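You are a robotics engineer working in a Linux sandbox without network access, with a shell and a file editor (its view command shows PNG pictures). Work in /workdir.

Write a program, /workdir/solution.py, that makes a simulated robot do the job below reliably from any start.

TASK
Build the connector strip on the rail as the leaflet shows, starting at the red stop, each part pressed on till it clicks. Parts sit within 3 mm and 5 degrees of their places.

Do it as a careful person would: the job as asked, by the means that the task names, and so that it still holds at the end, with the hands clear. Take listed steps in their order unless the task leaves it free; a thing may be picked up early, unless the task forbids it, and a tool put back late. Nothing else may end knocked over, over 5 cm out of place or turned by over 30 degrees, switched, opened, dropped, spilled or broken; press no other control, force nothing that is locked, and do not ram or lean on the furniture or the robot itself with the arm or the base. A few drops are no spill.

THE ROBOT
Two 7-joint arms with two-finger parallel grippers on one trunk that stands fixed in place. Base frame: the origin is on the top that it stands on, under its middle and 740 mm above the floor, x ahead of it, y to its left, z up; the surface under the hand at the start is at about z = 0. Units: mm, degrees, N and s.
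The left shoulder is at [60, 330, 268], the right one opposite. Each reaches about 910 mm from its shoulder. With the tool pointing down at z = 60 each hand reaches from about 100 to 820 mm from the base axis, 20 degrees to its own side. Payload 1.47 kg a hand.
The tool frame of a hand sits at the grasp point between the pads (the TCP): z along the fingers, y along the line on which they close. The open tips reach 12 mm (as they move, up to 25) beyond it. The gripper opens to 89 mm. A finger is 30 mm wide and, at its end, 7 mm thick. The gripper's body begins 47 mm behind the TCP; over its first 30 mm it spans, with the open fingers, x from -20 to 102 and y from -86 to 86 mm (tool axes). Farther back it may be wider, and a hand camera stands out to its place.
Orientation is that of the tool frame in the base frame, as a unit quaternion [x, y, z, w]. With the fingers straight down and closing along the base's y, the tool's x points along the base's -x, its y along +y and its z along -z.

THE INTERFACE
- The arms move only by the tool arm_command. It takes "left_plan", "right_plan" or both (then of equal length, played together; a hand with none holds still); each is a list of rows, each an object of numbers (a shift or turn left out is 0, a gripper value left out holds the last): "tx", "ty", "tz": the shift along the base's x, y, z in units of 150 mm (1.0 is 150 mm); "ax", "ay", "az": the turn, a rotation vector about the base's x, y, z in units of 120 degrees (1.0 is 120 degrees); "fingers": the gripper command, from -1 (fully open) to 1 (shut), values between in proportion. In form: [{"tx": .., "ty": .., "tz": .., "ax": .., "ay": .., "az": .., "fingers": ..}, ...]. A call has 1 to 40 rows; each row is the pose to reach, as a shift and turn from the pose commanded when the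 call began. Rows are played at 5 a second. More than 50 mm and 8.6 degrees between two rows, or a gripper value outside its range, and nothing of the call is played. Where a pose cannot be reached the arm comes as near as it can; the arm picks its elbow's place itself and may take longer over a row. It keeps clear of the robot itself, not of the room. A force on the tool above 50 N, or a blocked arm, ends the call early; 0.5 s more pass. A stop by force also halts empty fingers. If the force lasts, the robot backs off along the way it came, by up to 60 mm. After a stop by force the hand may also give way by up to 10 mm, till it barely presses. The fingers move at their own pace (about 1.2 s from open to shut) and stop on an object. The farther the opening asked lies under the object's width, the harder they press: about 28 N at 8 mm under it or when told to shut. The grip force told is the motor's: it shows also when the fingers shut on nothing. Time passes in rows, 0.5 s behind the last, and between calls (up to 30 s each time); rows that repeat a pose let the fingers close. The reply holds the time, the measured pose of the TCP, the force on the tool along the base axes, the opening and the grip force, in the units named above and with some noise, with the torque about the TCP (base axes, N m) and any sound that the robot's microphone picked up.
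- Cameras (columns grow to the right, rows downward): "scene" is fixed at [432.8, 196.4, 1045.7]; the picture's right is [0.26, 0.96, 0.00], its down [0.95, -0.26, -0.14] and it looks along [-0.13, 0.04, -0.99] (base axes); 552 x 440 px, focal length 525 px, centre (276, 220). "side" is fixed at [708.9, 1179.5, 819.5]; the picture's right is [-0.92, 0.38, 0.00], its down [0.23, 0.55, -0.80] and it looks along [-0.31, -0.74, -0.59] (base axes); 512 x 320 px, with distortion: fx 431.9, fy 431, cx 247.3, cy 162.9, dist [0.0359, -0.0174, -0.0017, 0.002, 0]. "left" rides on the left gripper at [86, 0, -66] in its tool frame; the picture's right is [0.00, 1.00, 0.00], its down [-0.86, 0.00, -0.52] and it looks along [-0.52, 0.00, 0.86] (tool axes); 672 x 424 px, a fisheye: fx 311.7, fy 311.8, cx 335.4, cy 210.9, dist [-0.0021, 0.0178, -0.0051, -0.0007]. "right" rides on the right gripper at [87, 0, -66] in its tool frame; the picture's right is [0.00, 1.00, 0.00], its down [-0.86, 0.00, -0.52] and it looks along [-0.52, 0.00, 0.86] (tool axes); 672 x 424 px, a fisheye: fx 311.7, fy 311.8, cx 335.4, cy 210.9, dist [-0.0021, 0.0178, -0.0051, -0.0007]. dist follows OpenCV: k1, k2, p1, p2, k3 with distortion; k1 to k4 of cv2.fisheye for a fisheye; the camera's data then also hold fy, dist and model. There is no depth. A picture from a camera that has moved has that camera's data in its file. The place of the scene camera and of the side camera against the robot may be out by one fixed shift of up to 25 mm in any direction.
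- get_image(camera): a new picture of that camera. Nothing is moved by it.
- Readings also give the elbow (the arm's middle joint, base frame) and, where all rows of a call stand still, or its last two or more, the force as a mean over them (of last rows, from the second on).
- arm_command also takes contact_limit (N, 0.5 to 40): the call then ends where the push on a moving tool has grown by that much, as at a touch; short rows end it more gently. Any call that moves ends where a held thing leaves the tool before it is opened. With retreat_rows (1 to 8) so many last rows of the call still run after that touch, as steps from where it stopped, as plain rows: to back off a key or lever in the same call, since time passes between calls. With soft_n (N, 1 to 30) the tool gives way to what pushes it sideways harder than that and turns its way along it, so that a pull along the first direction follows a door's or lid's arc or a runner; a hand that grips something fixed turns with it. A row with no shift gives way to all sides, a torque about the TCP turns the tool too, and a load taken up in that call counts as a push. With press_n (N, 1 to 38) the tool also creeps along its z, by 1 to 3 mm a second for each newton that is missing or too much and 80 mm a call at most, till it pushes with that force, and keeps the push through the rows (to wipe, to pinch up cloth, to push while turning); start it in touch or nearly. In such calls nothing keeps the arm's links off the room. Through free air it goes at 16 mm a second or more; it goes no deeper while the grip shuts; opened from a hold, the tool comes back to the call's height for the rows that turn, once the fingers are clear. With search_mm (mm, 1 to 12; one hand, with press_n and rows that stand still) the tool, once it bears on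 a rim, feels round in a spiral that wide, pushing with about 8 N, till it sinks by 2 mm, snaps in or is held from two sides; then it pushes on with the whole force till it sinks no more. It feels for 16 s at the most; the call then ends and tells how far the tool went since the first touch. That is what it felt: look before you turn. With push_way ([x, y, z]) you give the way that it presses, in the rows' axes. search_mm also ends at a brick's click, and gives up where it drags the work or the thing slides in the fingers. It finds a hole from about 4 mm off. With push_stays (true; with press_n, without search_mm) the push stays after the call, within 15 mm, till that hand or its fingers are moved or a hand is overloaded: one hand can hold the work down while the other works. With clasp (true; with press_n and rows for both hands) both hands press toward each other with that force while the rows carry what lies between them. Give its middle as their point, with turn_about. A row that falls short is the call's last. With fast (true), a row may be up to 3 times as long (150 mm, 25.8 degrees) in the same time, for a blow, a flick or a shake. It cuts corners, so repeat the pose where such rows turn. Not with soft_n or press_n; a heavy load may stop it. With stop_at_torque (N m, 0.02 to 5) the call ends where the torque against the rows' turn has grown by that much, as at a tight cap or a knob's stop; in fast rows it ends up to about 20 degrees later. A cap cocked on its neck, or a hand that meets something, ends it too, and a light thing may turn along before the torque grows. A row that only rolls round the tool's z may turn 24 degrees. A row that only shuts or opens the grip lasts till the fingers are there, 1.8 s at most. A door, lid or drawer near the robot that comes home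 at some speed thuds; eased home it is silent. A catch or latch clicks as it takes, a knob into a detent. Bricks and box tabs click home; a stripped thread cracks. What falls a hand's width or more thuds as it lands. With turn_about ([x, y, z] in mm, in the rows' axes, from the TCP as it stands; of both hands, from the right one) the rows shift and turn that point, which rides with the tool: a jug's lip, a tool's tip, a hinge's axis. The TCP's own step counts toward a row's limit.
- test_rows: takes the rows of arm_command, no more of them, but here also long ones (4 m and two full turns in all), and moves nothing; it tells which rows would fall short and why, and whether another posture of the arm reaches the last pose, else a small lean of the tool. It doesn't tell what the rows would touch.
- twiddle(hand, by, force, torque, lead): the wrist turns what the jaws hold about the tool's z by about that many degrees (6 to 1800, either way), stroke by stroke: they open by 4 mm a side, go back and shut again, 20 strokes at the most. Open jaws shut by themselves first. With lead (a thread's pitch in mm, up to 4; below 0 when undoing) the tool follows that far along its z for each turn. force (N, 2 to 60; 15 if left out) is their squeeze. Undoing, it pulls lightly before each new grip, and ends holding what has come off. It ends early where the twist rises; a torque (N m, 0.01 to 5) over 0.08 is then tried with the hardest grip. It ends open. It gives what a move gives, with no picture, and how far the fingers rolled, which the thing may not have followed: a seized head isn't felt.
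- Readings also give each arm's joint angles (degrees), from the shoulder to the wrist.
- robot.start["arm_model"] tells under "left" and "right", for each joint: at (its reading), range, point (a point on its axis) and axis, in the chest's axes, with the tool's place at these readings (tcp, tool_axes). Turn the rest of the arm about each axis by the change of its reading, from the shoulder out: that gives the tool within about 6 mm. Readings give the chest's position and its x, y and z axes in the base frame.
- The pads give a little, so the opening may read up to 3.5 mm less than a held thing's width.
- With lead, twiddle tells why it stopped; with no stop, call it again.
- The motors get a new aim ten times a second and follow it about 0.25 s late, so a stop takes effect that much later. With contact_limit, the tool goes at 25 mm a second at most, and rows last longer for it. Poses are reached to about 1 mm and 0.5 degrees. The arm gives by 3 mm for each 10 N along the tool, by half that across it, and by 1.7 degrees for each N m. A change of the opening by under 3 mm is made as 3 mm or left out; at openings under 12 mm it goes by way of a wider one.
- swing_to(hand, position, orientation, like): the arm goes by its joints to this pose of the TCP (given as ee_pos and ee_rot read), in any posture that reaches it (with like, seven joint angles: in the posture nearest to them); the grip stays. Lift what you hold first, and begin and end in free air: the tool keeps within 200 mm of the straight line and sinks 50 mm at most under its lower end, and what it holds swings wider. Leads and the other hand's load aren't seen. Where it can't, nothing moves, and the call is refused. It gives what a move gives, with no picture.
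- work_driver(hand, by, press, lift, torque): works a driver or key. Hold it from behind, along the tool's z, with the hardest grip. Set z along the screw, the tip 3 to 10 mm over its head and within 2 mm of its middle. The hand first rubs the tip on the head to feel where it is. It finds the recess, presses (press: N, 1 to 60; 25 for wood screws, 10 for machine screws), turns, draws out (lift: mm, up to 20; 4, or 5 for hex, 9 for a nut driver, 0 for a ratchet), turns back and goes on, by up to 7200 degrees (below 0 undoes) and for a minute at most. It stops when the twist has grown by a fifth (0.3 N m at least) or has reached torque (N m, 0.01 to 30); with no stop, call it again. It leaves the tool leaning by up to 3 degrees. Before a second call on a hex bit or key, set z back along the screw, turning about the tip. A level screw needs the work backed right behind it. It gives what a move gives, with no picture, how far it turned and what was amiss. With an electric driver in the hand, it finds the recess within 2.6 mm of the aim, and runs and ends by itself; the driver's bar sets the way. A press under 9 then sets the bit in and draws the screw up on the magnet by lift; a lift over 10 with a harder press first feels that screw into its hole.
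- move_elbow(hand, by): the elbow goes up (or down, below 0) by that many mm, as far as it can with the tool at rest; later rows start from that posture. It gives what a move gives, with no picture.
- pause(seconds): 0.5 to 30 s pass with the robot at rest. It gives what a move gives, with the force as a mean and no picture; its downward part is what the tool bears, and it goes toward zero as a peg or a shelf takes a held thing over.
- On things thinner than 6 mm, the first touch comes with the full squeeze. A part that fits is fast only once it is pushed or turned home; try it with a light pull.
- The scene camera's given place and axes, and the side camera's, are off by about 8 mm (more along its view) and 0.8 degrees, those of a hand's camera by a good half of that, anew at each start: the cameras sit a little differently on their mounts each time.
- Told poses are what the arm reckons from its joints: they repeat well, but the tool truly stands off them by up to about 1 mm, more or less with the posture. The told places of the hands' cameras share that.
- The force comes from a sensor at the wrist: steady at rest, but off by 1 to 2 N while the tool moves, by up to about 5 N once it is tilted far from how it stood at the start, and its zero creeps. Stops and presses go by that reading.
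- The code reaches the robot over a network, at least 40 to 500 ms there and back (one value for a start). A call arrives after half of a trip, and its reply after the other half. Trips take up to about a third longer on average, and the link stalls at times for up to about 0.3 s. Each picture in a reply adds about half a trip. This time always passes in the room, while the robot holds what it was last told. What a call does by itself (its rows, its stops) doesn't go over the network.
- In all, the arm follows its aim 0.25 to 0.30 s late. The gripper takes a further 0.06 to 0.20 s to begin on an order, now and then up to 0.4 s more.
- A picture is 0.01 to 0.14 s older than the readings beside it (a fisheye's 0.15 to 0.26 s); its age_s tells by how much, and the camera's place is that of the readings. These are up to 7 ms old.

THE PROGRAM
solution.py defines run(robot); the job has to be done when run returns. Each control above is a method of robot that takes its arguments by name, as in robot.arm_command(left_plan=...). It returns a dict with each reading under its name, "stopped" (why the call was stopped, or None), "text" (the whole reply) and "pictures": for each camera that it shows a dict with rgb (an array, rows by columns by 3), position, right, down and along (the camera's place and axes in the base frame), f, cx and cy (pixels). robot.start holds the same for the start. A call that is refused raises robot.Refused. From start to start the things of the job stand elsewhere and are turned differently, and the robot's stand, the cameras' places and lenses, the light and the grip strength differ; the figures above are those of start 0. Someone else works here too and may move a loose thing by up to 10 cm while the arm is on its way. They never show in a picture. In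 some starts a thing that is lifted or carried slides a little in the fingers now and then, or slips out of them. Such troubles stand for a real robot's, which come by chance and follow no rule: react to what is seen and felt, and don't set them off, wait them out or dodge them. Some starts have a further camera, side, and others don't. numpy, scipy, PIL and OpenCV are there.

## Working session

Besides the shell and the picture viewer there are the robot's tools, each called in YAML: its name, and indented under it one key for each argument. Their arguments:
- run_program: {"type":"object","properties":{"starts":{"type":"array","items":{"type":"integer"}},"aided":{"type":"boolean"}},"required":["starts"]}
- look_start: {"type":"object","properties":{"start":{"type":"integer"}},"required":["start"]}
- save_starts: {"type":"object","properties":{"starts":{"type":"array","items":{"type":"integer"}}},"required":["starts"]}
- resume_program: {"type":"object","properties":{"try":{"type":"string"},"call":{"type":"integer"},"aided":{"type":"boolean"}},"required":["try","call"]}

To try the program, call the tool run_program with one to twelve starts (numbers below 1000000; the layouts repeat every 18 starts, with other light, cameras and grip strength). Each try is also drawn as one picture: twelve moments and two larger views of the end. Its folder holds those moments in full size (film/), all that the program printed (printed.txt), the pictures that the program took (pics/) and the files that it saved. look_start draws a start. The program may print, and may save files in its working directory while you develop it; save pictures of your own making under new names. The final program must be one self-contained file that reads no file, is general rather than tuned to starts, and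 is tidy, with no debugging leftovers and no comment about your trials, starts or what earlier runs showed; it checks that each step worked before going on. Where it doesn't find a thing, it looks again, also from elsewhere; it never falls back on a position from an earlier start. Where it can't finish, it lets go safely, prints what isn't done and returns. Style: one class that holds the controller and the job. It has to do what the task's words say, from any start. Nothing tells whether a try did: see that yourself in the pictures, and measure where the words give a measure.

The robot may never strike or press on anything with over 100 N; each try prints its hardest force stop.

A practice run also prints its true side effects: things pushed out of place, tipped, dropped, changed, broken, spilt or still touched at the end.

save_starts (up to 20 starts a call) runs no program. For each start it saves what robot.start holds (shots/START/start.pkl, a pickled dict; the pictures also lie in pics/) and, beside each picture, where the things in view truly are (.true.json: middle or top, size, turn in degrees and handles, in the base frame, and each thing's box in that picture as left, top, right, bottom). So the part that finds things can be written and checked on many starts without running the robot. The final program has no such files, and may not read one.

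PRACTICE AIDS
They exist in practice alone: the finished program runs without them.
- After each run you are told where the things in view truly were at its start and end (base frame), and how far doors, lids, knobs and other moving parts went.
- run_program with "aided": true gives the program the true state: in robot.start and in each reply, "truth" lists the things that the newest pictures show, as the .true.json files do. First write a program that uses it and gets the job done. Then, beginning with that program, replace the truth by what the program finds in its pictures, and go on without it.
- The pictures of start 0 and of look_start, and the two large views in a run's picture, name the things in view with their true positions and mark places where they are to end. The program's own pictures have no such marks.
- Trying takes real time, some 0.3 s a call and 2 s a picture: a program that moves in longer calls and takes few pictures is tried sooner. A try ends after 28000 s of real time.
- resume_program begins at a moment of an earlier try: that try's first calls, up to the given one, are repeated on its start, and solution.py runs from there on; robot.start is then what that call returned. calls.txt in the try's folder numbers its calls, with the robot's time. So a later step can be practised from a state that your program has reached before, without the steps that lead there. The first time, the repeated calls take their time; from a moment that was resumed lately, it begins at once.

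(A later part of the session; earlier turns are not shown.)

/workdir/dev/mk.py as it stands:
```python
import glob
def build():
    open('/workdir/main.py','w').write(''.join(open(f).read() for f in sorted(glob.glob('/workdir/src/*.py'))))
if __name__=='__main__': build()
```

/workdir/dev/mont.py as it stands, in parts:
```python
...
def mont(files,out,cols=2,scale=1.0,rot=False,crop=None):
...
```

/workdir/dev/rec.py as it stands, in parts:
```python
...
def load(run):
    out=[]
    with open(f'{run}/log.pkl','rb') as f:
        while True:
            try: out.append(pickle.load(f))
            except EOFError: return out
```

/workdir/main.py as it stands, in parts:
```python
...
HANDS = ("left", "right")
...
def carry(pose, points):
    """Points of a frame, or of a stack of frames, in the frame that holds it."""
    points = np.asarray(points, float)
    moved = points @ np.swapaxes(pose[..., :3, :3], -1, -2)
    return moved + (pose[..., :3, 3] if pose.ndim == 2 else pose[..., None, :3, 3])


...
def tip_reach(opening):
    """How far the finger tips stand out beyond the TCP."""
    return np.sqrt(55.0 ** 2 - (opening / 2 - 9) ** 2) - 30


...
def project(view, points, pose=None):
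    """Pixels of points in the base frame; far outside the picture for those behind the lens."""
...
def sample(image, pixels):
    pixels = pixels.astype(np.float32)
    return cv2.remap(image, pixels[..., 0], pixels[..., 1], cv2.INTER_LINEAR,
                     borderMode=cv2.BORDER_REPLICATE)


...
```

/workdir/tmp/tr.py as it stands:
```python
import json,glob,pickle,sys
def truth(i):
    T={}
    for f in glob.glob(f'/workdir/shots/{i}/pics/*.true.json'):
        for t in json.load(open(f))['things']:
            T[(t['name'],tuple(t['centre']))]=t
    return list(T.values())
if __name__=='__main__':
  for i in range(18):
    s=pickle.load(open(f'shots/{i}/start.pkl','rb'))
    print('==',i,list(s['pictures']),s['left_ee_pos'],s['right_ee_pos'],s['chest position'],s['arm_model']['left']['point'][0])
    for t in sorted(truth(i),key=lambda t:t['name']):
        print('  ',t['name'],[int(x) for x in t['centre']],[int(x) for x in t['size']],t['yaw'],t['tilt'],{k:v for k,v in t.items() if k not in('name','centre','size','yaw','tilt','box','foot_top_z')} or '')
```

```bash
cd /workdir && cat src/50_handle.py dev/dbg.py solution.py dev/rv.py dev/lg.py dev/fm.py dev/sim.py dev/pics.py
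```

```text
    # Handling

    def measure_loose(self, hand, part):
        """Measures a loose part from where the hand is, and returns the view."""
        view = self.sight(hand)
        pose, support = fit([self.screened(view, part)], part.kind, part.pose, (5, 5, 0, 0, 0, 8))
        if support < 0.5:
            self.forget(part)
            self.notice(view)
            raise Setback("the part is not where it was")
        part.pose = pose
        return view

    def measure_held(self, hand, view):
        """Follows the held part by how it shows between the fingers; true if it has slid."""
        held, tool = self.held, self.pose(hand)
        for reach in (4, 10):
            pose, support = fit([view], held.kind, tool @ held.seen,
                                (reach, 0.3, reach, 0.5, 2 * reach, 0.5), tool, reach)
            if support > 0.55:
                slide = np.linalg.inv(tool) @ pose @ np.linalg.inv(held.seen)
                spots = carry(held.pose, corners(SHAPES[held.kind].boxes[0])[0])
                if np.linalg.norm(carry(slide, spots) - spots, axis=1).max() < 2.2:
                    return False
                held.seen, held.pose = slide @ held.seen, slide @ held.pose
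                return True
        return False

    def is_clear(self, station, goal, things):
        """Whether the open hand keeps off some things on its way down to a pose."""
        poses = np.array([shift(station.away * share) @ goal for share in (0, 0.1, 0.25, 0.5, 1)])
        return not len(things) or self.hand_room(poses, station.grip.width + GAPE, things).min() > 0

    def pick(self, part, station):
        """Takes up a loose part with the station's grip; false if there is no way to it."""
        hand, grip = station.hand, station.grip
        self.use(hand)
        self.set_fingers(hand, grip.width + GAPE)
        if not self.travel(hand, station.joints):
            return False
        part.pose = station.place
        self.notice(self.measure_loose(hand, part), part)
        if not self.is_clear(station, part.pose @ grip.tool, self.others(part)):
            raise Setback("something lies in the way of the fingers")
        self.move(hand, shift(0.5 * station.away) @ part.pose @ grip.tool)
        self.measure_loose(hand, part)
        goal = part.pose @ grip.tool
        self.settle(hand, shift(0.5 * station.away) @ goal, 0.7)
        if not self.move(hand, goal, 5, rest=1, contact_limit=6):
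            part.inspected = False
            raise Setback("the fingers touched something on their way down")
        self.settle(hand, goal, 0.6)
        self.set_fingers(hand, 0)
        self.forget(part)
        if not -4.5 < self.opening(hand) - grip.width < 2:
            self.set_fingers(hand, max(grip.width, self.opening(hand)) + GAPE)
            raise Setback("the fingers missed the part")
        tool = self.pose(hand)
        pose = shift((goal[:3, 3] - tool[:3, 3]) @ tool[:3, :3] * (1, 0, 1)) @ np.linalg.inv(grip.tool)
        seen, _ = fit([self.sight(hand)], part.kind, tool @ pose, (4, 0.3, 4, 0.5, 8, 0.5), tool, 4)
        self.held = Record(kind=part.kind, width=grip.width, pose=pose, seen=np.linalg.inv(tool) @ seen)
        self.drive(hand, station.away, step=12)
        return True

    def let_go(self, hand):
        """Opens the fingers and lifts them clear."""
        width, self.held = self.held.width, None
        self.set_fingers(hand, width + GAPE)
        self.drive(hand, UP * HOVER, step=15)

    def tips(self, hand):
        """The pose of the held part."""
        return self.pose(hand) @ self.held.pose

    def holding_at(self, place):
        """The tool pose that has the held part at a pose."""
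        return place @ np.linalg.inv(self.held.pose)

    def deliveries(self, hand, places, spare):
        """Stations for bringing the part, as it now lies in the fingers, to these poses."""
        grip = Record(tool=np.linalg.inv(self.held.pose), width=self.held.width, cost=0.0)
        return self.holds(hand, places, [grip], None, spare)

    def deliver(self, station):
        """Carries the held part over its next place, and makes sure that it can go down there."""
        hand, place, spare = station.hand, station.place, station.spare
        stations = [station]
        for _ in range(4):
            station = self.visit(stations)
            if station is None:
                break
            view = self.sight(hand)
            if self.measure_held(hand, view):
                stations = self.deliveries(hand, [place], spare)
                continue
            self.notice(view)
            others, outer = self.others(None), carry(place, EDGES[self.held.kind][0])
            if not self.is_clear(station, self.holding_at(place), others) or (
                    len(others) and distance(outer, others).min() < 0):
                raise Setback("something lies at the part's next place")
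            return
        raise Setback("there is no way to the part's next place")

    def set_down(self, hand, place):
        """Lowers the held part till it, or a finger, touches the bench."""
        self.move(hand, shift(UP * 25) @ self.holding_at(place), 20)
        if not self.move(hand, shift(UP * 4) @ self.holding_at(place), 5, rest=1, contact_limit=6):
            raise Setback("the part touched something on its way down")
        free = self.force(hand)[2]
        for by in (3.5, 1.2, 1.2, 1.2, 1.2):
            self.drive(hand, -UP * by, step=2, rest=1)
            if self.force(hand)[2] > free + 1:
                break

    def put(self, station):
        """Sets the held part down on the bench or lets it drop into the holder."""
        hand, place = station.hand, station.place
        if station.spare:
            self.enter_slot(hand, place, station.spare)
        else:
            self.set_down(hand, place)
        self.loose.append(Record(kind=self.held.kind, pose=place, mark=1.0, reach=150.0, inspected=True))
        self.let_go(hand)

    def enter_slot(self, hand, place, spare):
        """Lowers the held part's pins into their slots, feeling round for them if need be."""
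        self.move(hand, shift(UP * 24) @ self.holding_at(place), 15)
        self.measure_held(hand, self.sight(hand))
        rings = [(0, 0)] + [(radius, angle) for radius, count in ((1.2, 6), (2.3, 10))
                            for angle in np.linspace(0, 360, count, endpoint=False)]
        for radius, angle in rings:
            aim = self.holding_at(place @ turn("z", angle) @ shift(radius) @ turn("z", -angle))
            self.settle(hand, shift(UP * 14.5) @ aim, 0.3)
            free = self.force(hand)[2]
            for _ in range(3):
                height = self.tips(hand)[2, 3] - place[2, 3]
                self.drive(hand, -UP * min(height - spare, 4.5 if height > 13 else 2.5), step=1.5, rest=1)
                if self.force(hand)[2] > free + 4:
                    break
            if self.tips(hand)[2, 3] < place[2, 3] + 8.5:
                return
            self.drive(hand, UP * 5, step=3)
        raise Setback("the pins did not find their slots")

    def enter_rail(self, hand, place):
        """Lowers the held part beside its neighbour till its feet straddle the rail, and
        slides it up to the neighbour."""
        along, across = self.rail[:3, 0], self.rail[:3, 1]
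        self.settle(hand, shift(UP * 65 + along * 3.5) @ self.holding_at(place), 0.8)
        if not self.drive(hand, UP * -51, step=5, contact_limit=7):
            raise Setback("the part touched something on its way down")
        aside, free = 0.0, self.force(hand)
        for _ in range(6):
            self.settle(hand, shift(UP * 12 + along * 3 + across * aside) @ self.holding_at(place), 0.3)
            self.drive(hand, UP * -7.5, step=1.5, rest=2)
            if self.tips(hand)[2, 3] < place[2, 3] + 6.3:
                break
            force, torque = self.force(hand) - free, np.array(self.now[hand + "_torque"]) * 1000
            lever = self.pose(hand)[2, 3] - self.tips(hand)[2, 3]
            aside += 1.1 * np.sign(torque @ along - lever * (force @ across))
            self.drive(hand, UP * 7.5, step=3)
        else:
            raise Setback("the feet did not go over the rail")
        for by in (1.8, 1, 1, 1, 1, 1):
            self.drive(hand, -along * by, step=1, rest=1)
            if (self.force(hand) - free) @ along > 1.2:
                break

    def press(self, hand):
        """Presses down by steps till a click is heard, and eases off; true if there was one."""
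        for _ in range(10):
            load = self.force(hand)[2]
            if self.clicked or load > HARDEST_PRESS - 3:
                break
            self.drive(hand, -UP * min(3.0, (HARDEST_PRESS - load) / STIFFNESS), step=1, rest=2)
        self.drive(hand, UP * max(0.0, self.force(hand)[2] - 2) / STIFFNESS, step=4, rest=2)
        return self.clicked

    def fasten(self, station):
        """Presses the held part home and lets go of it."""
        hand, place = station.hand, self.seat(self.done)
        place = max((place, place @ turn("z", 180)), key=lambda pose: pose[:3, 0] @ station.place[:3, 0])
        self.clicked = False
        if place[2, 3] > RAIL[5]:
            self.enter_slot(hand, place, 5)
        else:
            self.enter_rail(hand, place)
        if not self.press(hand):
            raise Setback("the part did not click")
        self.done += 1
        self.let_go(hand)

    # Recovery

    def back_off(self, hand):
        """Lifts the hand out from between things, by the way that has the most room."""
        pose, opening, things = self.pose(hand), self.opening(hand), self.obstacles(hand, at_once=True)
        if pose[2, 3] > 150 and self.hand_room(pose, opening, things) > 20:
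            return
        ways = HOVER * np.array([UP, 0.3 * UP - 0.75 * pose[:3, 2], -pose[:3, 2]])
        rooms = [min(10.0, self.hand_room(np.array([shift(way * share) @ pose for share in (0.3, 0.6, 1)]),
                                          opening, things).min()) for way in ways]
        self.drive(hand, ways[np.argmax(rooms)], step=10, contact_limit=20)

    def set_aside(self, hand):
        """Lets go of the held part just over a clear spot of the bench, as it hangs."""
        self.measure_held(hand, self.sight(hand))
        part = self.tips(hand)
        balls = self.hand_balls(self.held.width + GAPE, self.held)
        lowest = (carry(self.pose(hand), balls[:, :3])[:, 2] - balls[:, 3]).min()
        rest = shift(-part[0, 3], -part[1, 3], 1 - lowest) @ part
        for count in (40, 200):
            places = [place.pose for place in self.free_places(None, rest, part[:3, 3], count)]
            stations = self.deliveries(hand, places, 0.0)
            for station in stations:
                station.cost += np.linalg.norm(station.place[:2, 3] - part[:2, 3]) / 150
            station = self.visit(stations)
            if station is not None:
                self.set_down(hand, station.place)
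                return self.let_go(hand)
        raise Setback("there is no way to put the part down")

    def recover(self):
        """Gets the hand clear and empty, and looks for the parts that are not accounted for."""
        hand = self.working
        self.back_off(hand)
        if self.held is not None:
            self.set_aside(hand)
        self.set_fingers(hand, FULL_OPENING)
        self.survey(self.pose(hand)[:3, 3] * (1, 1, 0))

    # The job

    def carry_out(self, part, options):
        """Does the best of the planned transfers that the arm has a way to."""
        for option in options[:5]:
            if self.pick(part, option.pick):
                put = option.put
                self.remember(put.target)
                self.deliver(put)
                return self.put(put) if put.target.then else self.fasten(put)
        raise Setback("there is no way to the part")

    def step_of(self, kind):
        """The last step that takes a part of this kind."""
        return max(step for step, (other, _, _) in enumerate(STEPS) if other == kind)

    def clear_tight_spots(self):
        """Moves the parts that the growing strip would shut in."""
        for part in list(self.loose):
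            if self.may_lean(part):
                self.inspect(part)
            step = self.step_of(part.kind)
            strip = self.strip(0, step)
            picks = self.picks(part, seating_grips(part.kind) + handling_grips(part.kind))
            free = [pick for pick in picks if self.hand_room(
                np.array([shift(pick.away * share) @ pick.pose for share in (0, 0.25, 0.5, 1)]),
                pick.grip.width + GAPE, strip).min() > 4]
            if picks and not free:
                self.carry_out(part, self.plan(part, step))

    def advance(self):
        """Brings a part of the next step's kind one transfer nearer to its seat."""
        kind, seat = STEPS[self.done][0], self.seat(self.done)
        parts = sorted((part for part in self.loose if part.kind == kind), key=lambda part: (
            part.reach > 150, np.linalg.norm(middle_of(part) - seat[:3, 3])))
        if not parts:
            raise Setback(f"no {kind} was found")
        for part in parts:
            if self.may_lean(part):
                self.inspect(part)
            options = self.plan(part, self.done)
            if options:
                return self.carry_out(part, options)
        raise Setback(f"the {kind} cannot be reached")

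    def prepare(self):
        """Finds the fixtures and the parts."""
        self.find_rail()
        hand = max(HANDS, key=lambda hand: len(self.viewpoints(hand, carry(self.rail, (80, 40, 0)), (240,), (0, 25))))
        self.use(hand)
        views = self.find_holder(hand)
        kind = "partition plate"
        self.loose.append(Record(kind=kind, pose=self.slot(kind), mark=1.0, reach=100.0, inspected=True))
        for view in views:
            self.notice(view)
        self.survey(self.rail[:3, 3])
"""development wrapper: logs calls, prints a trace, and draws what was found"""
import sys,time,pickle; sys.path[:0]=['/workdir','/workdir/dev']
import main; from main import *
from rec import Rec
np.set_printoptions(precision=2,suppress=True,linewidth=190)
def P(T):
    return '%s rv%s'%(np.round(T[:3,3],1),np.round(Rotation.from_matrix(T[:3,:3]).as_rotvec(degrees=True),1))
def extra(r):
    return [l for l in r['text'].split('\n') if not l.startswith(('left_','right_','chest','time_s','left joints','right joints'))]
class Dbg(StripBuilder):
    def __init__(s,robot): super().__init__(Rec(robot)); s.t0=time.time(); s.base=0
    def say(s,*a): print('[%d t%.0f r%.0f]'%(s.robot._n+s.base,s.now['time_s'],time.time()-s.t0),*a)
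    def act(s,control,**kw):
        try: return super().act(control,**kw)
        finally:
            e=[l[:110] for l in extra(s.now) if 'changed by as much' not in l]
            if e: s.say(control,e)
    def picture(s,camera,picture=None):
        if picture is None:
            r=s.robot.get_image(camera=camera); picture=r['pictures'][camera]; TRUTH[:]=r.get('truth') or []
        return super().picture(camera,picture)
    def st(s,h,tag=''):
        Ri=np.linalg.inv(s.rail); p=Ri@s.pose(h)@(s.held.pose if s.held else np.eye(4))
        s.say(tag,'at',p[:3,3].round(1),'F',(Ri[:3,:3]@s.force(h)).round(1),'T',(Ri[:3,:3]@np.array(s.now[h+'_torque'])).round(2))
    def drive(s,h,*a,**k):
        r=super().drive(h,*a,**k); f=sys._getframe(1).f_code.co_name
        if f in s.TRACE: s.st(h,'   '+f)
        return r
    TRACE=('press','enter_rail','enter_slot')
    def carry_out(s,part,options):
        s.dump()
        if options:
            o=options[0]; t=o.put.target; tl=lambda G:np.degrees(np.arccos(np.clip(-G[2,2],-1,1)))
            s.say('STEP',s.done,part.kind,'seat' if t.then is None else 'stand' if t.then.then is None else 'lay',o.pick.hand,'%.0f>%.0f'%(tl(o.pick.pose),tl(o.put.pose)),middle_of(part).round(),o.put.place[:3,3].round())
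        return super().carry_out(part,options)
    def inspect(s,part):
        super().inspect(part); s.say('inspected',part.kind,middle_of(part).round(1),'n',part.pose[:3,1].round(2))
    def calibrate(s,h):
        super().calibrate(h)
        V=[Record(**{k:(x.astype(np.uint8) if k=='rgb' else x) for k,x in vars(v).items() if k not in('shares','screens')}) for v in LASTCAL[0]]
        if SAVECAL: pickle.dump(dict(views=V,mount=s.mounts[h],rail=s.rail_by_hand[h],tool=s.pose(h),opening=s.opening(h)),open('cal_%s.pkl'%h,'wb'))
        s.say(len(V),'calibrated',h,P(s.mounts[h]),'rail',P(s.rail_by_hand[h]))
    def forget(s,p):
        f=sys._getframe(1).f_code.co_name
        if f!='pick': s.say('   forget',f,p.kind,middle_of(p).round())
        super().forget(p)
    def record(s,p):
        old=[q for q in s.loose if q.kind==p.kind and np.linalg.norm(middle_of(q)-middle_of(p))<4]
        if s.surveyed and not old: s.say('   record',p.kind,middle_of(p).round(),'mark %.2f reach %.0f'%(p.mark,p.reach))
        super().record(p)
    def measure_held(s,h,v):
        r=super().measure_held(h,v)
        if r: s.say('   SLID')
        return r
    def loop(s,limit=4,until=13):
        n=0; bad=False
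        while s.done<until and n<limit:
            try:
                if bad: s.recover()
                bad=False; s.advance()
            except Setback as e:
                s.say('SETBACK',e); s.dump(); n+=1; bad=True
    def show(s):
        for p in s.loose: s.say('  ',p.kind,middle_of(p).round(1),'u',p.pose[:3,2].round(2),'mark %.2f reach %.0f'%(p.mark,p.reach))
    def dump(s,name=None,**more):
        name='state_%03d'%(s.robot._n+s.base); pass
        pickle.dump({**{k:v for k,v in s.__dict__.items() if k not in('robot','now','base','t0')},**more},open(name+'.pkl','wb'))
_adj=main.adjust_mount
def adj(*a):
    r=_adj(*a); LASTCAL[:]=[a[0],a[1]]; return r
LASTCAL=[]
main.adjust_mount=adj
_loc=main.locate
def loc(v,g,a,sp,r):
    o=_loc(v,g,a,sp,r)
    if sp[0]>25: print('   locate',sp,P(o[0]),'%.2f'%o[1])
    return o
main.locate=loc
_fit=main.fit
SAVECAL=1; FITLOG=[]; VERB=0; TRUTH=[]
def fit_(views,kind,pose,freedom,axes=np.eye(4),reach=6.0):
    o=_fit(views,kind,pose,freedom,axes,reach)
    if sys._getframe(1).f_code.co_name not in('match_blob',):
        v=views[0]; im=cv2.resize(np.clip(v.rgb,0,255).astype(np.uint8)[:,:,::-1],None,fx=3,fy=3,interpolation=cv2.INTER_CUBIC)
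        for T,c in((pose,(0,255,255)),(o[0],(255,0,255))):
            px=project(v,carry(T,outline(v,kind,T)[0]))
            for p in px: cv2.circle(im,tuple(np.rint(p*3+1).astype(int).tolist()),1,c,-1)
        c=(project(v,carry(o[0],(0,0,SHAPES[kind].height/2)))*3).astype(int); r=300
        im=cv2.copyMakeBorder(im,r,r,r,r,0); c=np.clip(c,0,np.array(im.shape[1::-1])-2*r)
        n=len(FITLOG); FITLOG.append(0); cv2.imwrite('fit%03d.jpg'%n,im[c[1]:c[1]+2*r,c[0]:c[0]+2*r])
        d=np.linalg.inv(pose)@o[0]; mid=np.array([0,0,SHAPES[kind].height/2])
        err=''
        if TRUTH:
            m=carry(o[0],mid); t=min(TRUTH,key=lambda t:np.linalg.norm(np.array(t['centre'])-m)); err='err %s was %s'%((o[0][:3,:3].T@(m-t['centre'])).round(1),(o[0][:3,:3].T@(carry(pose,mid)-t['centre'])).round(1))
        if sys._getframe(1).f_code.co_name[0]!='<' and (o[1]<0.7 or np.linalg.norm(carry(d,mid)-mid)>1.5 or VERB or err): print('   fit%03d'%n,err,sys._getframe(1).f_code.co_name,kind,'d',(carry(d,mid)-mid).round(1),'rv',Rotation.from_matrix(d[:3,:3]).as_rotvec(degrees=True).round(1),'sup %.2f'%o[1])
    return o
main.fit=fit_
def restore(b,f,call):
    d=pickle.load(open(f,'rb')); d.pop('t0',0); b.__dict__.update(d); b.base=call
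import sys; sys.path.insert(0,'/workdir/dev')
from dbg import *
def run(robot):
    b=Dbg(robot); b.prepare(); b.say('WANTED',b.wanted()); b.show()
    for h in HANDS:
        if h not in b.mounts: b.use(h)
    b.dump()
    for i in range(70): print()
"""rebuild a view of a run: b,v=review(run,call)"""
import sys; sys.path[:0]=['/workdir/dev']
from sim import *
from pics import pics
import glob,re
def rundir(r): return glob.glob('/workdir/runs/%03d_*'%r)[0] if isinstance(r,int) else '/workdir/runs/'+r
def state(r,call):
    run=rundir(r); S=sorted(glob.glob(run+'/state_*.pkl'),key=lambda f:int(re.findall(r'(\d+)\.pkl',f)[0]))
    f=([f for f in S if int(re.findall(r'(\d+)\.pkl',f)[0])<=call] or S[:1])[-1]
    b=StripBuilder(Fake(0)); b.__dict__.update(pickle.load(open(f,'rb'))); return b
def review(r,call,b=None):
    run=rundir(r); b=b or state(r,call)
    from rec import load
    tot=sum(c[:1].isdigit() for c in open(run+'/calls.txt')); base=tot-(len(load(run))-1)
    n,now,f=[p for p in pics(run) if p[0]+base<=call][-1]
    b.now=now; h=f.split('_')[-1][:-4]
    if h in b.rail_by_hand: b.rail=b.rail_by_hand[h]; b.working=h
    return b,b.picture(h,loadpic(f))
PAL=np.array([(90,120,20),(200,200,200),(255,80,0),(0,200,60),(0,255,255),(0,140,255),(60,110,180),(0,0,255),(0,0,0),(255,0,255)],np.uint8)
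def bgr(v): return np.clip(v.rgb,0,255).astype(np.uint8)[:,:,::-1].copy()
def draw(im,v,kind,pose,c=(255,0,255)):
    cs,_=cv2.findContours(silhouette(v,kind,pose).astype(np.uint8),cv2.RETR_LIST,cv2.CHAIN_APPROX_NONE); cv2.drawContours(im,cs,-1,c,1)
import sys; sys.path[:0]=['/workdir/dev']
from rec import load
import numpy as np,glob
run=glob.glob('/workdir/runs/%03d_*'%int(sys.argv[1]) if '_' not in sys.argv[1] else '/workdir/runs/'+sys.argv[1])[0]
L=load(run); base=0
calls=open(run+'/calls.txt').read().split('\n'); tot=len([c for c in calls if c[:1].isdigit()]); base=tot-(len(L)-1)
a,b=int(sys.argv[2]),int(sys.argv[3]); h=sys.argv[4]
for n,name,kw,r,t in L:
    k=n+base
    if not a<=k<=b: continue
    if isinstance(r,str): print(k,name,'REFUSED',r[:200]); continue
    if name=='get_image': print(k,name); continue
    rows=kw.get(h+'_plan'); d=''
    if rows: q=rows[-1]; d='%d rows %s %s'%(len(rows),np.round([q['tx']*150,q['ty']*150,q['tz']*150],1),{k:v for k,v in kw.items() if 'plan' not in k})
    e=[l[:90] for l in r['text'].split('\n') if not l.startswith(('left_','right_','chest','time_s'))]
    print(k,name[:5],d,r[h+'_ee_pos'],r[h+'_wrist_force'],r[h+'_opening'],e or '')
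import sys; sys.path[:0]=['/workdir/dev']
from mont import mont
import glob
run=glob.glob('/workdir/runs/%03d_*'%int(sys.argv[1]) if '_' not in sys.argv[1] else '/workdir/runs/'+sys.argv[1])[0]
F=[run+'/fit%03d.jpg'%int(i) for i in sys.argv[2:]]
mont(F,'/workdir/tmp/a.png',min(4,len(F)),0.6)
"""offline scenes from the saved truth"""
import sys,pickle; sys.path[:0]=['/workdir','/workdir/dev','/workdir/tmp']
from main import *
from tr import truth
np.set_printoptions(precision=2,suppress=True,linewidth=170)
class Fake:
    Refused=type('Refused',(Exception,),{})
    def __init__(s,i): s.start=pickle.load(open(f'/workdir/shots/{i}/start.pkl','rb'))
def fixtures(b,T):
    p=[t for t in T if t['name']=='partition plate'][0]; yaw=(p['yaw']+180)%-180
    P=shift(*p['centre'][:2])@turn('z',yaw)
    b.rail=P@shift(-115.7,-95.5); b.holder=shift(201.5,95.5)
    l=[t for t in T if t['name']=='leaflet'][0]
    b.leaflet=shift(*l['centre'][:2])@turn('z',l['yaw'])@shift(0,-96)
import json
def loadpic(f):
    f=f[:-4] if f.endswith('.png') else f
    d=json.load(open(f+'.json')); d['rgb']=cv2.imread(f+'.png')[:,:,::-1].copy(); return d
def tri(obs):
    A=np.zeros((3,3));b=np.zeros(3)
    for v,uv in obs:
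        d=rays(v,uv); M=np.eye(3)-np.outer(d,d); A+=M; b+=M@v.pose[:3,3]
    return np.linalg.solve(A,b)
def ortho(v,T,w,h,res):
    a=(np.arange(int(w/res))+.5)*res-w/2; b=-((np.arange(int(h/res))+.5)*res-h/2)
    G=np.stack([*np.meshgrid(a,b),np.zeros((len(b),len(a)))],-1)
    uv=project(v,carry(T,G)).astype(np.float32)
    return np.clip(cv2.remap(v.rgb,uv[...,0],uv[...,1],cv2.INTER_CUBIC),0,255).astype(np.uint8)[:,:,::-1].copy()

KIND=lambda t: t['name'] if t['name']!='plug-in bridge' else ('red bridge' if max(t['size'])>35 else 'blue bridge')
def scene(i,flip=0,rng=np.random.default_rng(1)):
    """builder with the true layout (head direction guessed), arms parked"""
    b=StripBuilder(Fake(i)); T=truth(i); fixtures(b,T); b.surveyed=True; b.now=dict(b.now)
    def trav(h,q):
        p=b.route(h,q)
        if p is None: return False
        b.legs=getattr(b,'legs',0)+len(p)
        b.now[h+'_joint angles']=np.degrees(q); P=tool_poses(b.arms[h],q)[0]; b.now[h+'_ee_pos']=P[:3,3]; b.now[h+'_ee_rot']=Rotation.from_matrix(P[:3,:3]).as_quat(); return True
    b.travel=trav; b.mounts={h:np.eye(4) for h in HANDS}; b.rail_by_hand={h:b.rail for h in HANDS}
    for t in T:
        if t['name']=='leaflet': continue
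        k=KIND(t); f=SHAPES[k]
        if k=='partition plate': pose=b.slot(k)
        elif t['centre'][2]>20: pose=shift(*t['centre'][:2])@turn('z',t['yaw'])
        else: pose=shift(*t['centre'][:2])@turn('z',t['yaw']+90+(-90 if 'bridge' in k else 180 if k=='marker tag' else 0)+flip*rng.uniform(0,360))@resting_poses(k)[0]
        b.loose.append(Record(kind=k,pose=pose,mark=1,reach=300))
    for h in HANDS:
        q,_=solve_joints(b.arms[h],shift(0,0,370-b.pose(h)[2,3])@b.pose(h),b.joints(h)); b.now[h+'_joint angles']=np.degrees(q[0])
    b.choose_parking(); b.use('left')
    return b
import glob
from rec import load
def pics(run):
    """[(log index, readings, picture file)] in order"""
    L=load(run); F=sorted(f for f in glob.glob(run+'/pics/*.png') if '/000_' not in f); out=[]; now=L[0][3]
    G=[]
    for n,name,kw,r,t in L:
        if name=='get_image': G.append((n,now))
        elif not isinstance(r,str): now=r
    return [(n,now,f) for (n,now),f in zip(G[::-1],F[::-1])][::-1]
```

```bash
cd /workdir && ls runs | tail -20; ls runs/022_start20 | head -30; ls tmp | head -80; cat dev/rec.py dev/mont.py dev/ed.py
```

```text
014_start0
015_start0
016_start0
017_start0
018_start0
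019_start0
020_start0
021_start0
022_start20
022_start21
022_start22
022_start23
022_start24
022_start25
022_start26
022_start27
022_start28
022_start29
022_start30
022_start31
cal_left.pkl
cal_right.pkl
calls.txt
film
film.png
log.pkl
pics
printed.txt
solution.py
state_062.pkl
a.png
b.png
ba0.py
c.png
carve.py
col.py
geo1.py
geo2.py
k0.py
lf.py
m1.py
m2.py
o0.txt
o1.txt
ov.py
prof
room.py
sc0.png
sc1.png
sc2.png
t1.py
t10.py
t11.py
t12.py
t13.py
t14.py
t15.py
t2.py
t20.py
t21.py
t22.py
t3.py
t4.py
t5.py
t6.py
t7.py
t8.py
t9.py
tr.py
u0right.png
u14left.png
u14right.png
u1left.png
x1left.npy
import pickle,time
class Rec:
    """logs every call and reply (without pixels) to log.pkl"""
    def __init__(s,robot):
        s._r=robot; s.Refused=robot.Refused; s.start=robot.start; s._f=open('log.pkl','wb'); s._n=0; s._put('start',{},robot.start)
    def _put(s,name,kw,r):
        if isinstance(r,dict):
            r=dict(r); r['pictures']={c:{k:v for k,v in p.items() if k!='rgb'} for c,p in r.get('pictures',{}).items()}
        pickle.dump((s._n,name,kw,r,time.time()),s._f); s._f.flush()
    def __getattr__(s,name):
        def call(**kw):
            s._n+=1
            try: r=getattr(s._r,name)(**kw)
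            except s.Refused as e:
                s._put(name,kw,str(e)); raise
            s._put(name,kw,r); return r
        return call
def load(run):
    out=[]
    with open(f'{run}/log.pkl','rb') as f:
        while True:
            try: out.append(pickle.load(f))
            except EOFError: return out
import cv2,numpy as np,sys
def mont(files,out,cols=2,scale=1.0,rot=False,crop=None):
    ims=[]
    for f in files:
        im=cv2.imread(f) if isinstance(f,str) else f
        if crop: im=im[crop[1]:crop[3],crop[0]:crop[2]]
        if rot: im=im[::-1,::-1].copy()
        im=cv2.resize(im,None,fx=scale,fy=scale,interpolation=cv2.INTER_CUBIC if scale>1 else cv2.INTER_AREA)
        if isinstance(f,str): cv2.putText(im,f.split('/')[-1][:-4],(3,14),0,.5,(0,255,255),1)
        ims.append(im)
    H=max(i.shape[0] for i in ims);W=max(i.shape[1] for i in ims)
    ims=[cv2.copyMakeBorder(i,0,H-i.shape[0],0,W-i.shape[1],0) for i in ims]
    while len(ims)%cols: ims.append(np.zeros_like(ims[0]))
    cv2.imwrite(out,np.vstack([np.hstack(ims[i:i+cols]) for i in range(0,len(ims),cols)]))
def sub(f,old,new):
    f='/workdir/'+f; s=open(f).read(); assert s.count(old)==1,(f,s.count(old),old); open(f,'w').write(s.replace(old,new))
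def cut(f,start,end,new):
    """replace from start up to (not including) end"""
    f='/workdir/'+f; s=open(f).read(); a=s.index(start); b=s.index(end,a+1) if end else len(s); open(f,'w').write(s[:a]+new+s[b:])
```

View /workdir/start0/pics/000_scene.png

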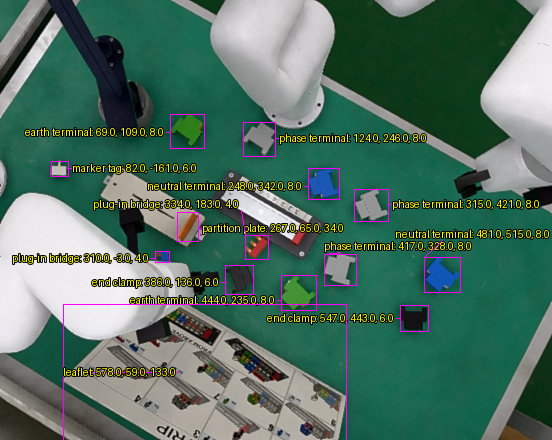

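```bash
cd /workdir && python dev/mk.py && cat > tmp/f1.py <<'E'
import sys; sys.path[:0]=['/workdir/dev']
from sim import *
from mont import mont
ims=[]
for s,h in ((20,'left'),(21,'right')):
    d=pickle.load(open(f'runs/022_start{s}/cal_{h}.pkl','rb'))
    V=d['views']; print(len(V),d['opening'],d['mount'][:3,3])
    mx=np.max([v.rgb for v in V],0)
    im=cv2.resize(mx[:,:,::-1],None,fx=2,fy=2,interpolation=cv2.INTER_CUBIC)
    v=V[-1]; pose=v.told@d['mount']; tool=d['tool']
    half=44.4; tip=tip_reach(88.8)
    for sgn in (1,-1):
        for pts in (np.linspace((15,half,tip),(-15,half,tip),10),np.linspace((15,half,tip),(15,half+7,tip),4),np.linspace((-15,half,tip),(-15,half,tip-20),8),np.linspace((15,half,tip),(15,half,tip-20),8)):
            for p in project(v,carry(tool,pts*(1,sgn,1)),pose): cv2.circle(im,tuple(np.rint(p*2+.5).astype(int).tolist()),1,(0,0,255),-1)
    ims.append(im)
mont(ims,'tmp/a.png',1)
E
python tmp/f1.py
```

```text
6 88.8 [ 6.75  0.37 -5.15]
6 88.9 [-4.68  1.19 -2.36]
```

View /workdir/tmp/a.png

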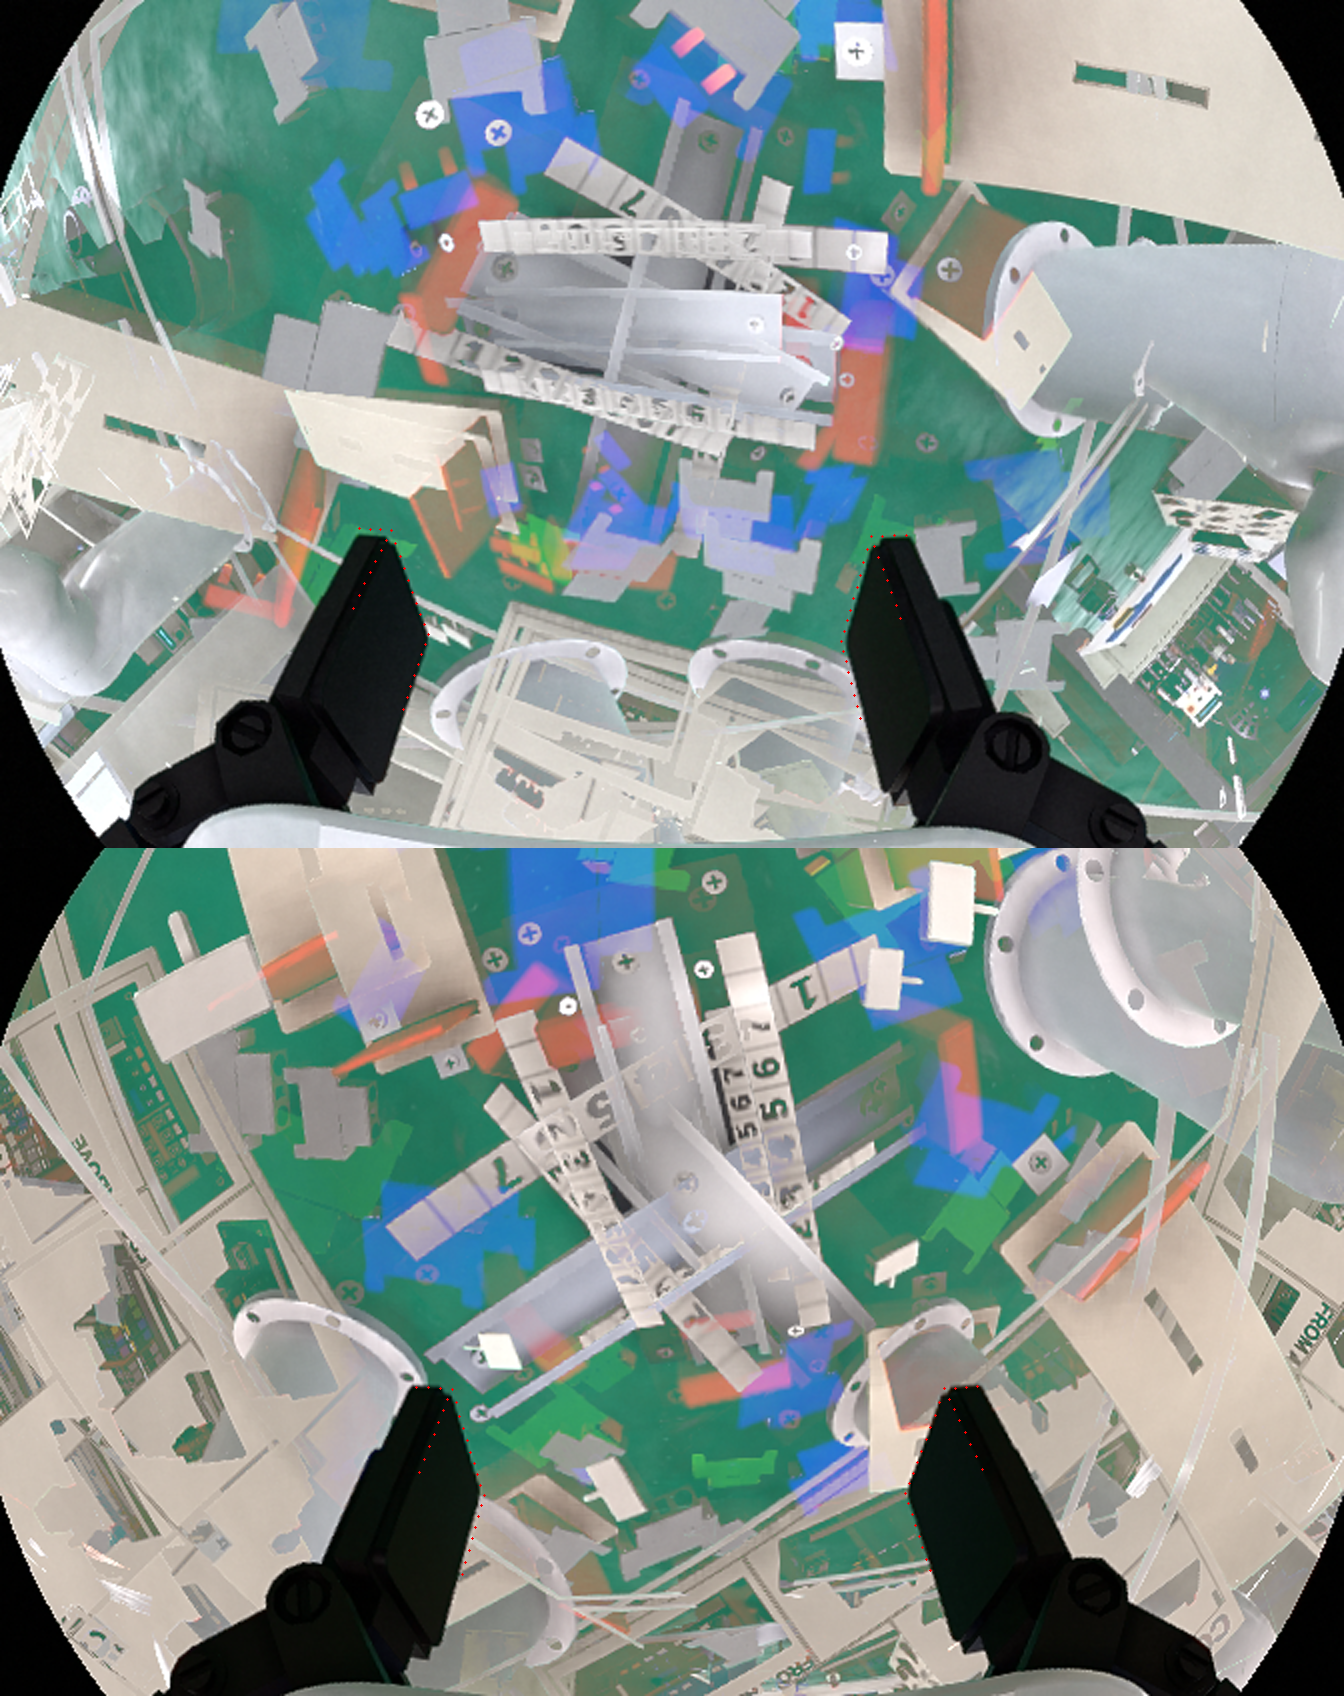

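```bash
cd /workdir && cat > tmp/f2.py <<'E'
import sys; sys.path[:0]=['/workdir/dev']
from sim import *
half=44.4; tip=tip_reach(88.8)
ED=[((15,half+1.5,tip),(15,half+4.5,tip),(0,0,1)),((-11,half,tip),(11,half,tip),(0,-1,0)),((-15,half,tip-4),(-15,half,tip-28),(0,-1,0)),((15,half+7,tip-4),(15,half+7,tip-16),(0,1,0))]
R=[]
for s in range(20,32):
  for h in HANDS:
    d=pickle.load(open(f'runs/022_start{s}/cal_{h}.pkl','rb'))
    V=d['views']; mx=np.max([v.rgb.sum(2) for v in V],0).astype(np.float32)
    v=V[-1]; pose=v.told@d['mount']; tool=d['tool']; row=[]
    for a,b,o in ED:
      for sg in (1,-1):
        m=np.array([1,sg,1]); pts=np.linspace(a,b,8)*m
        px=project(v,carry(tool,pts),pose); po=project(v,carry(tool,pts+np.array(o)*m),pose)
        t=np.gradient(px,axis=0); n=t[:,::-1]*(1,-1); n/=np.linalg.norm(n,axis=1)[:,None]; sc=((po-px)*n).sum(1); n*=np.sign(sc)[:,None]
        st=np.arange(-7,12,0.25); pr=sample(mx,px[:,None]+st[:,None]*n[:,None])
        out=[]
        for p in pr:
            g=np.diff(np.log(p+60)); k=np.argmax(np.convolve(g,np.ones(5),'same')); lo,hi=p[max(k-8,0)],p[min(k+9,len(p)-1)]
            w=np.maximum(np.diff(p)[max(k-7,0):k+8],0); out.append((w*(st[:-1]+.125)[max(k-7,0):k+8]).sum()/w.sum())
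        out=np.array(out)/np.abs(sc); row+= [np.median(out[:4]),np.median(out[4:])]
    R.append(row); print(s,h[0],np.round(row,1),d['opening'])
R=np.array(R); print(R.mean(0).round(2)); print(np.median(R,0).round(2)); print(R.std(0).round(2))
print('L',R[::2].mean(0).round(2)); print('R',R[1::2].mean(0).round(2))
E
python tmp/f2.py
```

```text
20 l [-0.8 -0.5 -1.8 -1.8 -0.8 -0.7 -0.1 -0.2 -0.9 -0.9  0.6  0.7  0.9  1.  -0.2 -0.2] 88.8
20 r [-3.3 -2.5 -3.  -2.8 -2.1 -2.1 -0.3 -0.3 -1.2 -1.1  0.6  0.7  0.9  1.  -0.7 -0.7] 88.8
21 l [-1.1 -1.  -0.9 -0.9 -0.6 -0.7 -0.4 -0.4 -0.4 -0.5 -0.2 -0.1  0.8  0.9  0.4  0.4] 88.9
21 r [ 0.3  0.4  0.2  0.4  0.1  0.2 -0.4 -0.5 -0.3 -0.3 -0.8 -0.8  0.9  1.   1.3  1.4] 88.9
22 l [-1.3 -1.3 -1.8 -1.7 -0.3 -0.2 -0.6 -0.6  0.1  0.1 -0.2 -0.2  0.  -0.   0.2  0.3] 88.7
22 r [-1.5 -1.4 -0.9 -0.8 -0.1 -0.  -0.7 -0.6  0.4  0.4 -0.6 -0.6 -0.3 -0.3  0.7  0.8] 88.7
23 l [-3.  -2.9 -3.2 -3.1 -1.  -0.9 -1.6 -1.5  0.1  0.1 -0.3 -0.3 -0.2 -0.2  0.   0.2] 89.0
23 r [-0.6 -0.6 -1.1 -0.7 -0.5 -0.4 -1.  -0.9 -0.4 -0.4 -0.8 -0.7  0.4  0.5  1.   1. ] 89.0
24 l [-1.5 -1.4 -1.6 -1.5 -0.7 -0.7 -0.8 -0.8 -0.2 -0.2 -0.2 -0.3  0.5  0.6  0.5  0.5] 88.9
24 r [-0.5 -0.5 -2.4 -0.5  0.   0.1 -1.6 -1.6  0.2  0.1 -1.4 -1.4  0.4  0.5  2.1  2.1] 88.9
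25 l [-2.5 -2.3 -3.4 -3.3 -1.1 -1.  -1.3 -1.4 -0.3 -0.4  0.2  0.3  0.2  0.2 -0.2 -0.2] 88.8
25 r [-3.6 -3.5 -3.6 -3.6 -1.7 -1.6 -0.7 -0.7 -0.2 -0.1  0.7  0.8 -0.1 -0.  -0.9 -0.9] 88.8
26 l [-2.5 -1.9 -1.6 -1.3 -1.1 -1.1 -0.9 -0.7 -0.6 -0.5 -0.4 -0.3  0.5  0.5  0.5  0.5] 88.9
26 r [-2.3 -2.  -2.1 -2.1 -1.1 -1.1 -0.5 -0.4 -0.4 -0.4  0.3  0.3  0.6  0.7 -0.1 -0.1] 88.9
27 l [-1.6 -0.9 -1.4 -1.3 -0.9 -0.8 -0.9 -0.8 -0.6 -0.6 -0.2 -0.3  0.9  1.   0.8  0.9] 88.8
27 r [-2.1 -1.5 -1.2 -1.2 -1.2 -1.3 -0.1  0.  -0.7 -0.8  0.2  0.2  0.8  0.9 -0.1 -0.1] 88.8
28 l [-1.1 -1.1 -1.4 -1.1 -0.2 -0.2 -1.  -1.   0.1  0.1 -0.6 -0.6  0.3  0.3  1.   1.1] 88.8
28 r [-3.4 -2.6 -1.4 -1.5 -2.8 -2.7  0.6  0.7 -2.1 -2.1  1.   1.1  2.5  2.5 -0.8 -0.7] 88.8
29 l [-0.5 -0.5 -1.2 -1.  -0.4 -0.3 -0.1 -0.1 -0.6 -0.6  0.3  0.3  0.8  0.8 -0.1 -0. ] 88.7
29 r [ 0.4  1.   0.9  1.  -0.5 -0.6  0.6  0.7 -1.3 -1.3 -0.1 -0.1  1.8  1.8  0.8  0.7] 88.7
30 l [-2.6 -2.2 -2.6 -2.1 -1.5 -1.5 -1.6 -1.5 -0.5 -0.5 -0.5 -0.5  0.6  0.7  0.6  0.8] 88.7
30 r [-1.3 -1.2 -1.4 -1.1 -0.  -0.1 -1.  -0.9  0.3  0.2 -0.7 -0.7 -0.   0.1  1.1  1. ] 88.7
31 l [-0.9 -0.5 -1.2 -1.2 -0.7 -0.6 -0.9 -0.8 -0.8 -0.9 -0.8 -0.6  0.6  0.7  0.5  0.6] 88.9
31 r [-0.8 -0.6 -0.8 -0.8 -1.  -0.9  0.1  0.1 -1.  -1.   0.3  0.3  1.3  1.4  0.2  0.2] 88.9
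[-1.59 -1.32 -1.63 -1.42 -0.84 -0.8  -0.62 -0.59 -0.46 -0.48 -0.16 -0.13  0.64  0.68  0.36  0.39]
[-1.38 -1.24 -1.42 -1.26 -0.73 -0.69 -0.65 -0.66 -0.42 -0.45 -0.24 -0.24  0.59  0.68  0.43  0.44]
[1.1  1.04 1.03 1.04 0.68 0.68 0.6  0.59 0.56 0.56 0.57 0.58 0.61 0.61 0.69 0.69]
L [-1.61 -1.38 -1.85 -1.69 -0.77 -0.72 -0.84 -0.81 -0.37 -0.4  -0.2  -0.17  0.5   0.54  0.34  0.39]
R [-1.56 -1.26 -1.4  -1.15 -0.91 -0.88 -0.4  -0.37 -0.55 -0.56 -0.11 -0.09  0.77  0.82  0.38  0.38]
```

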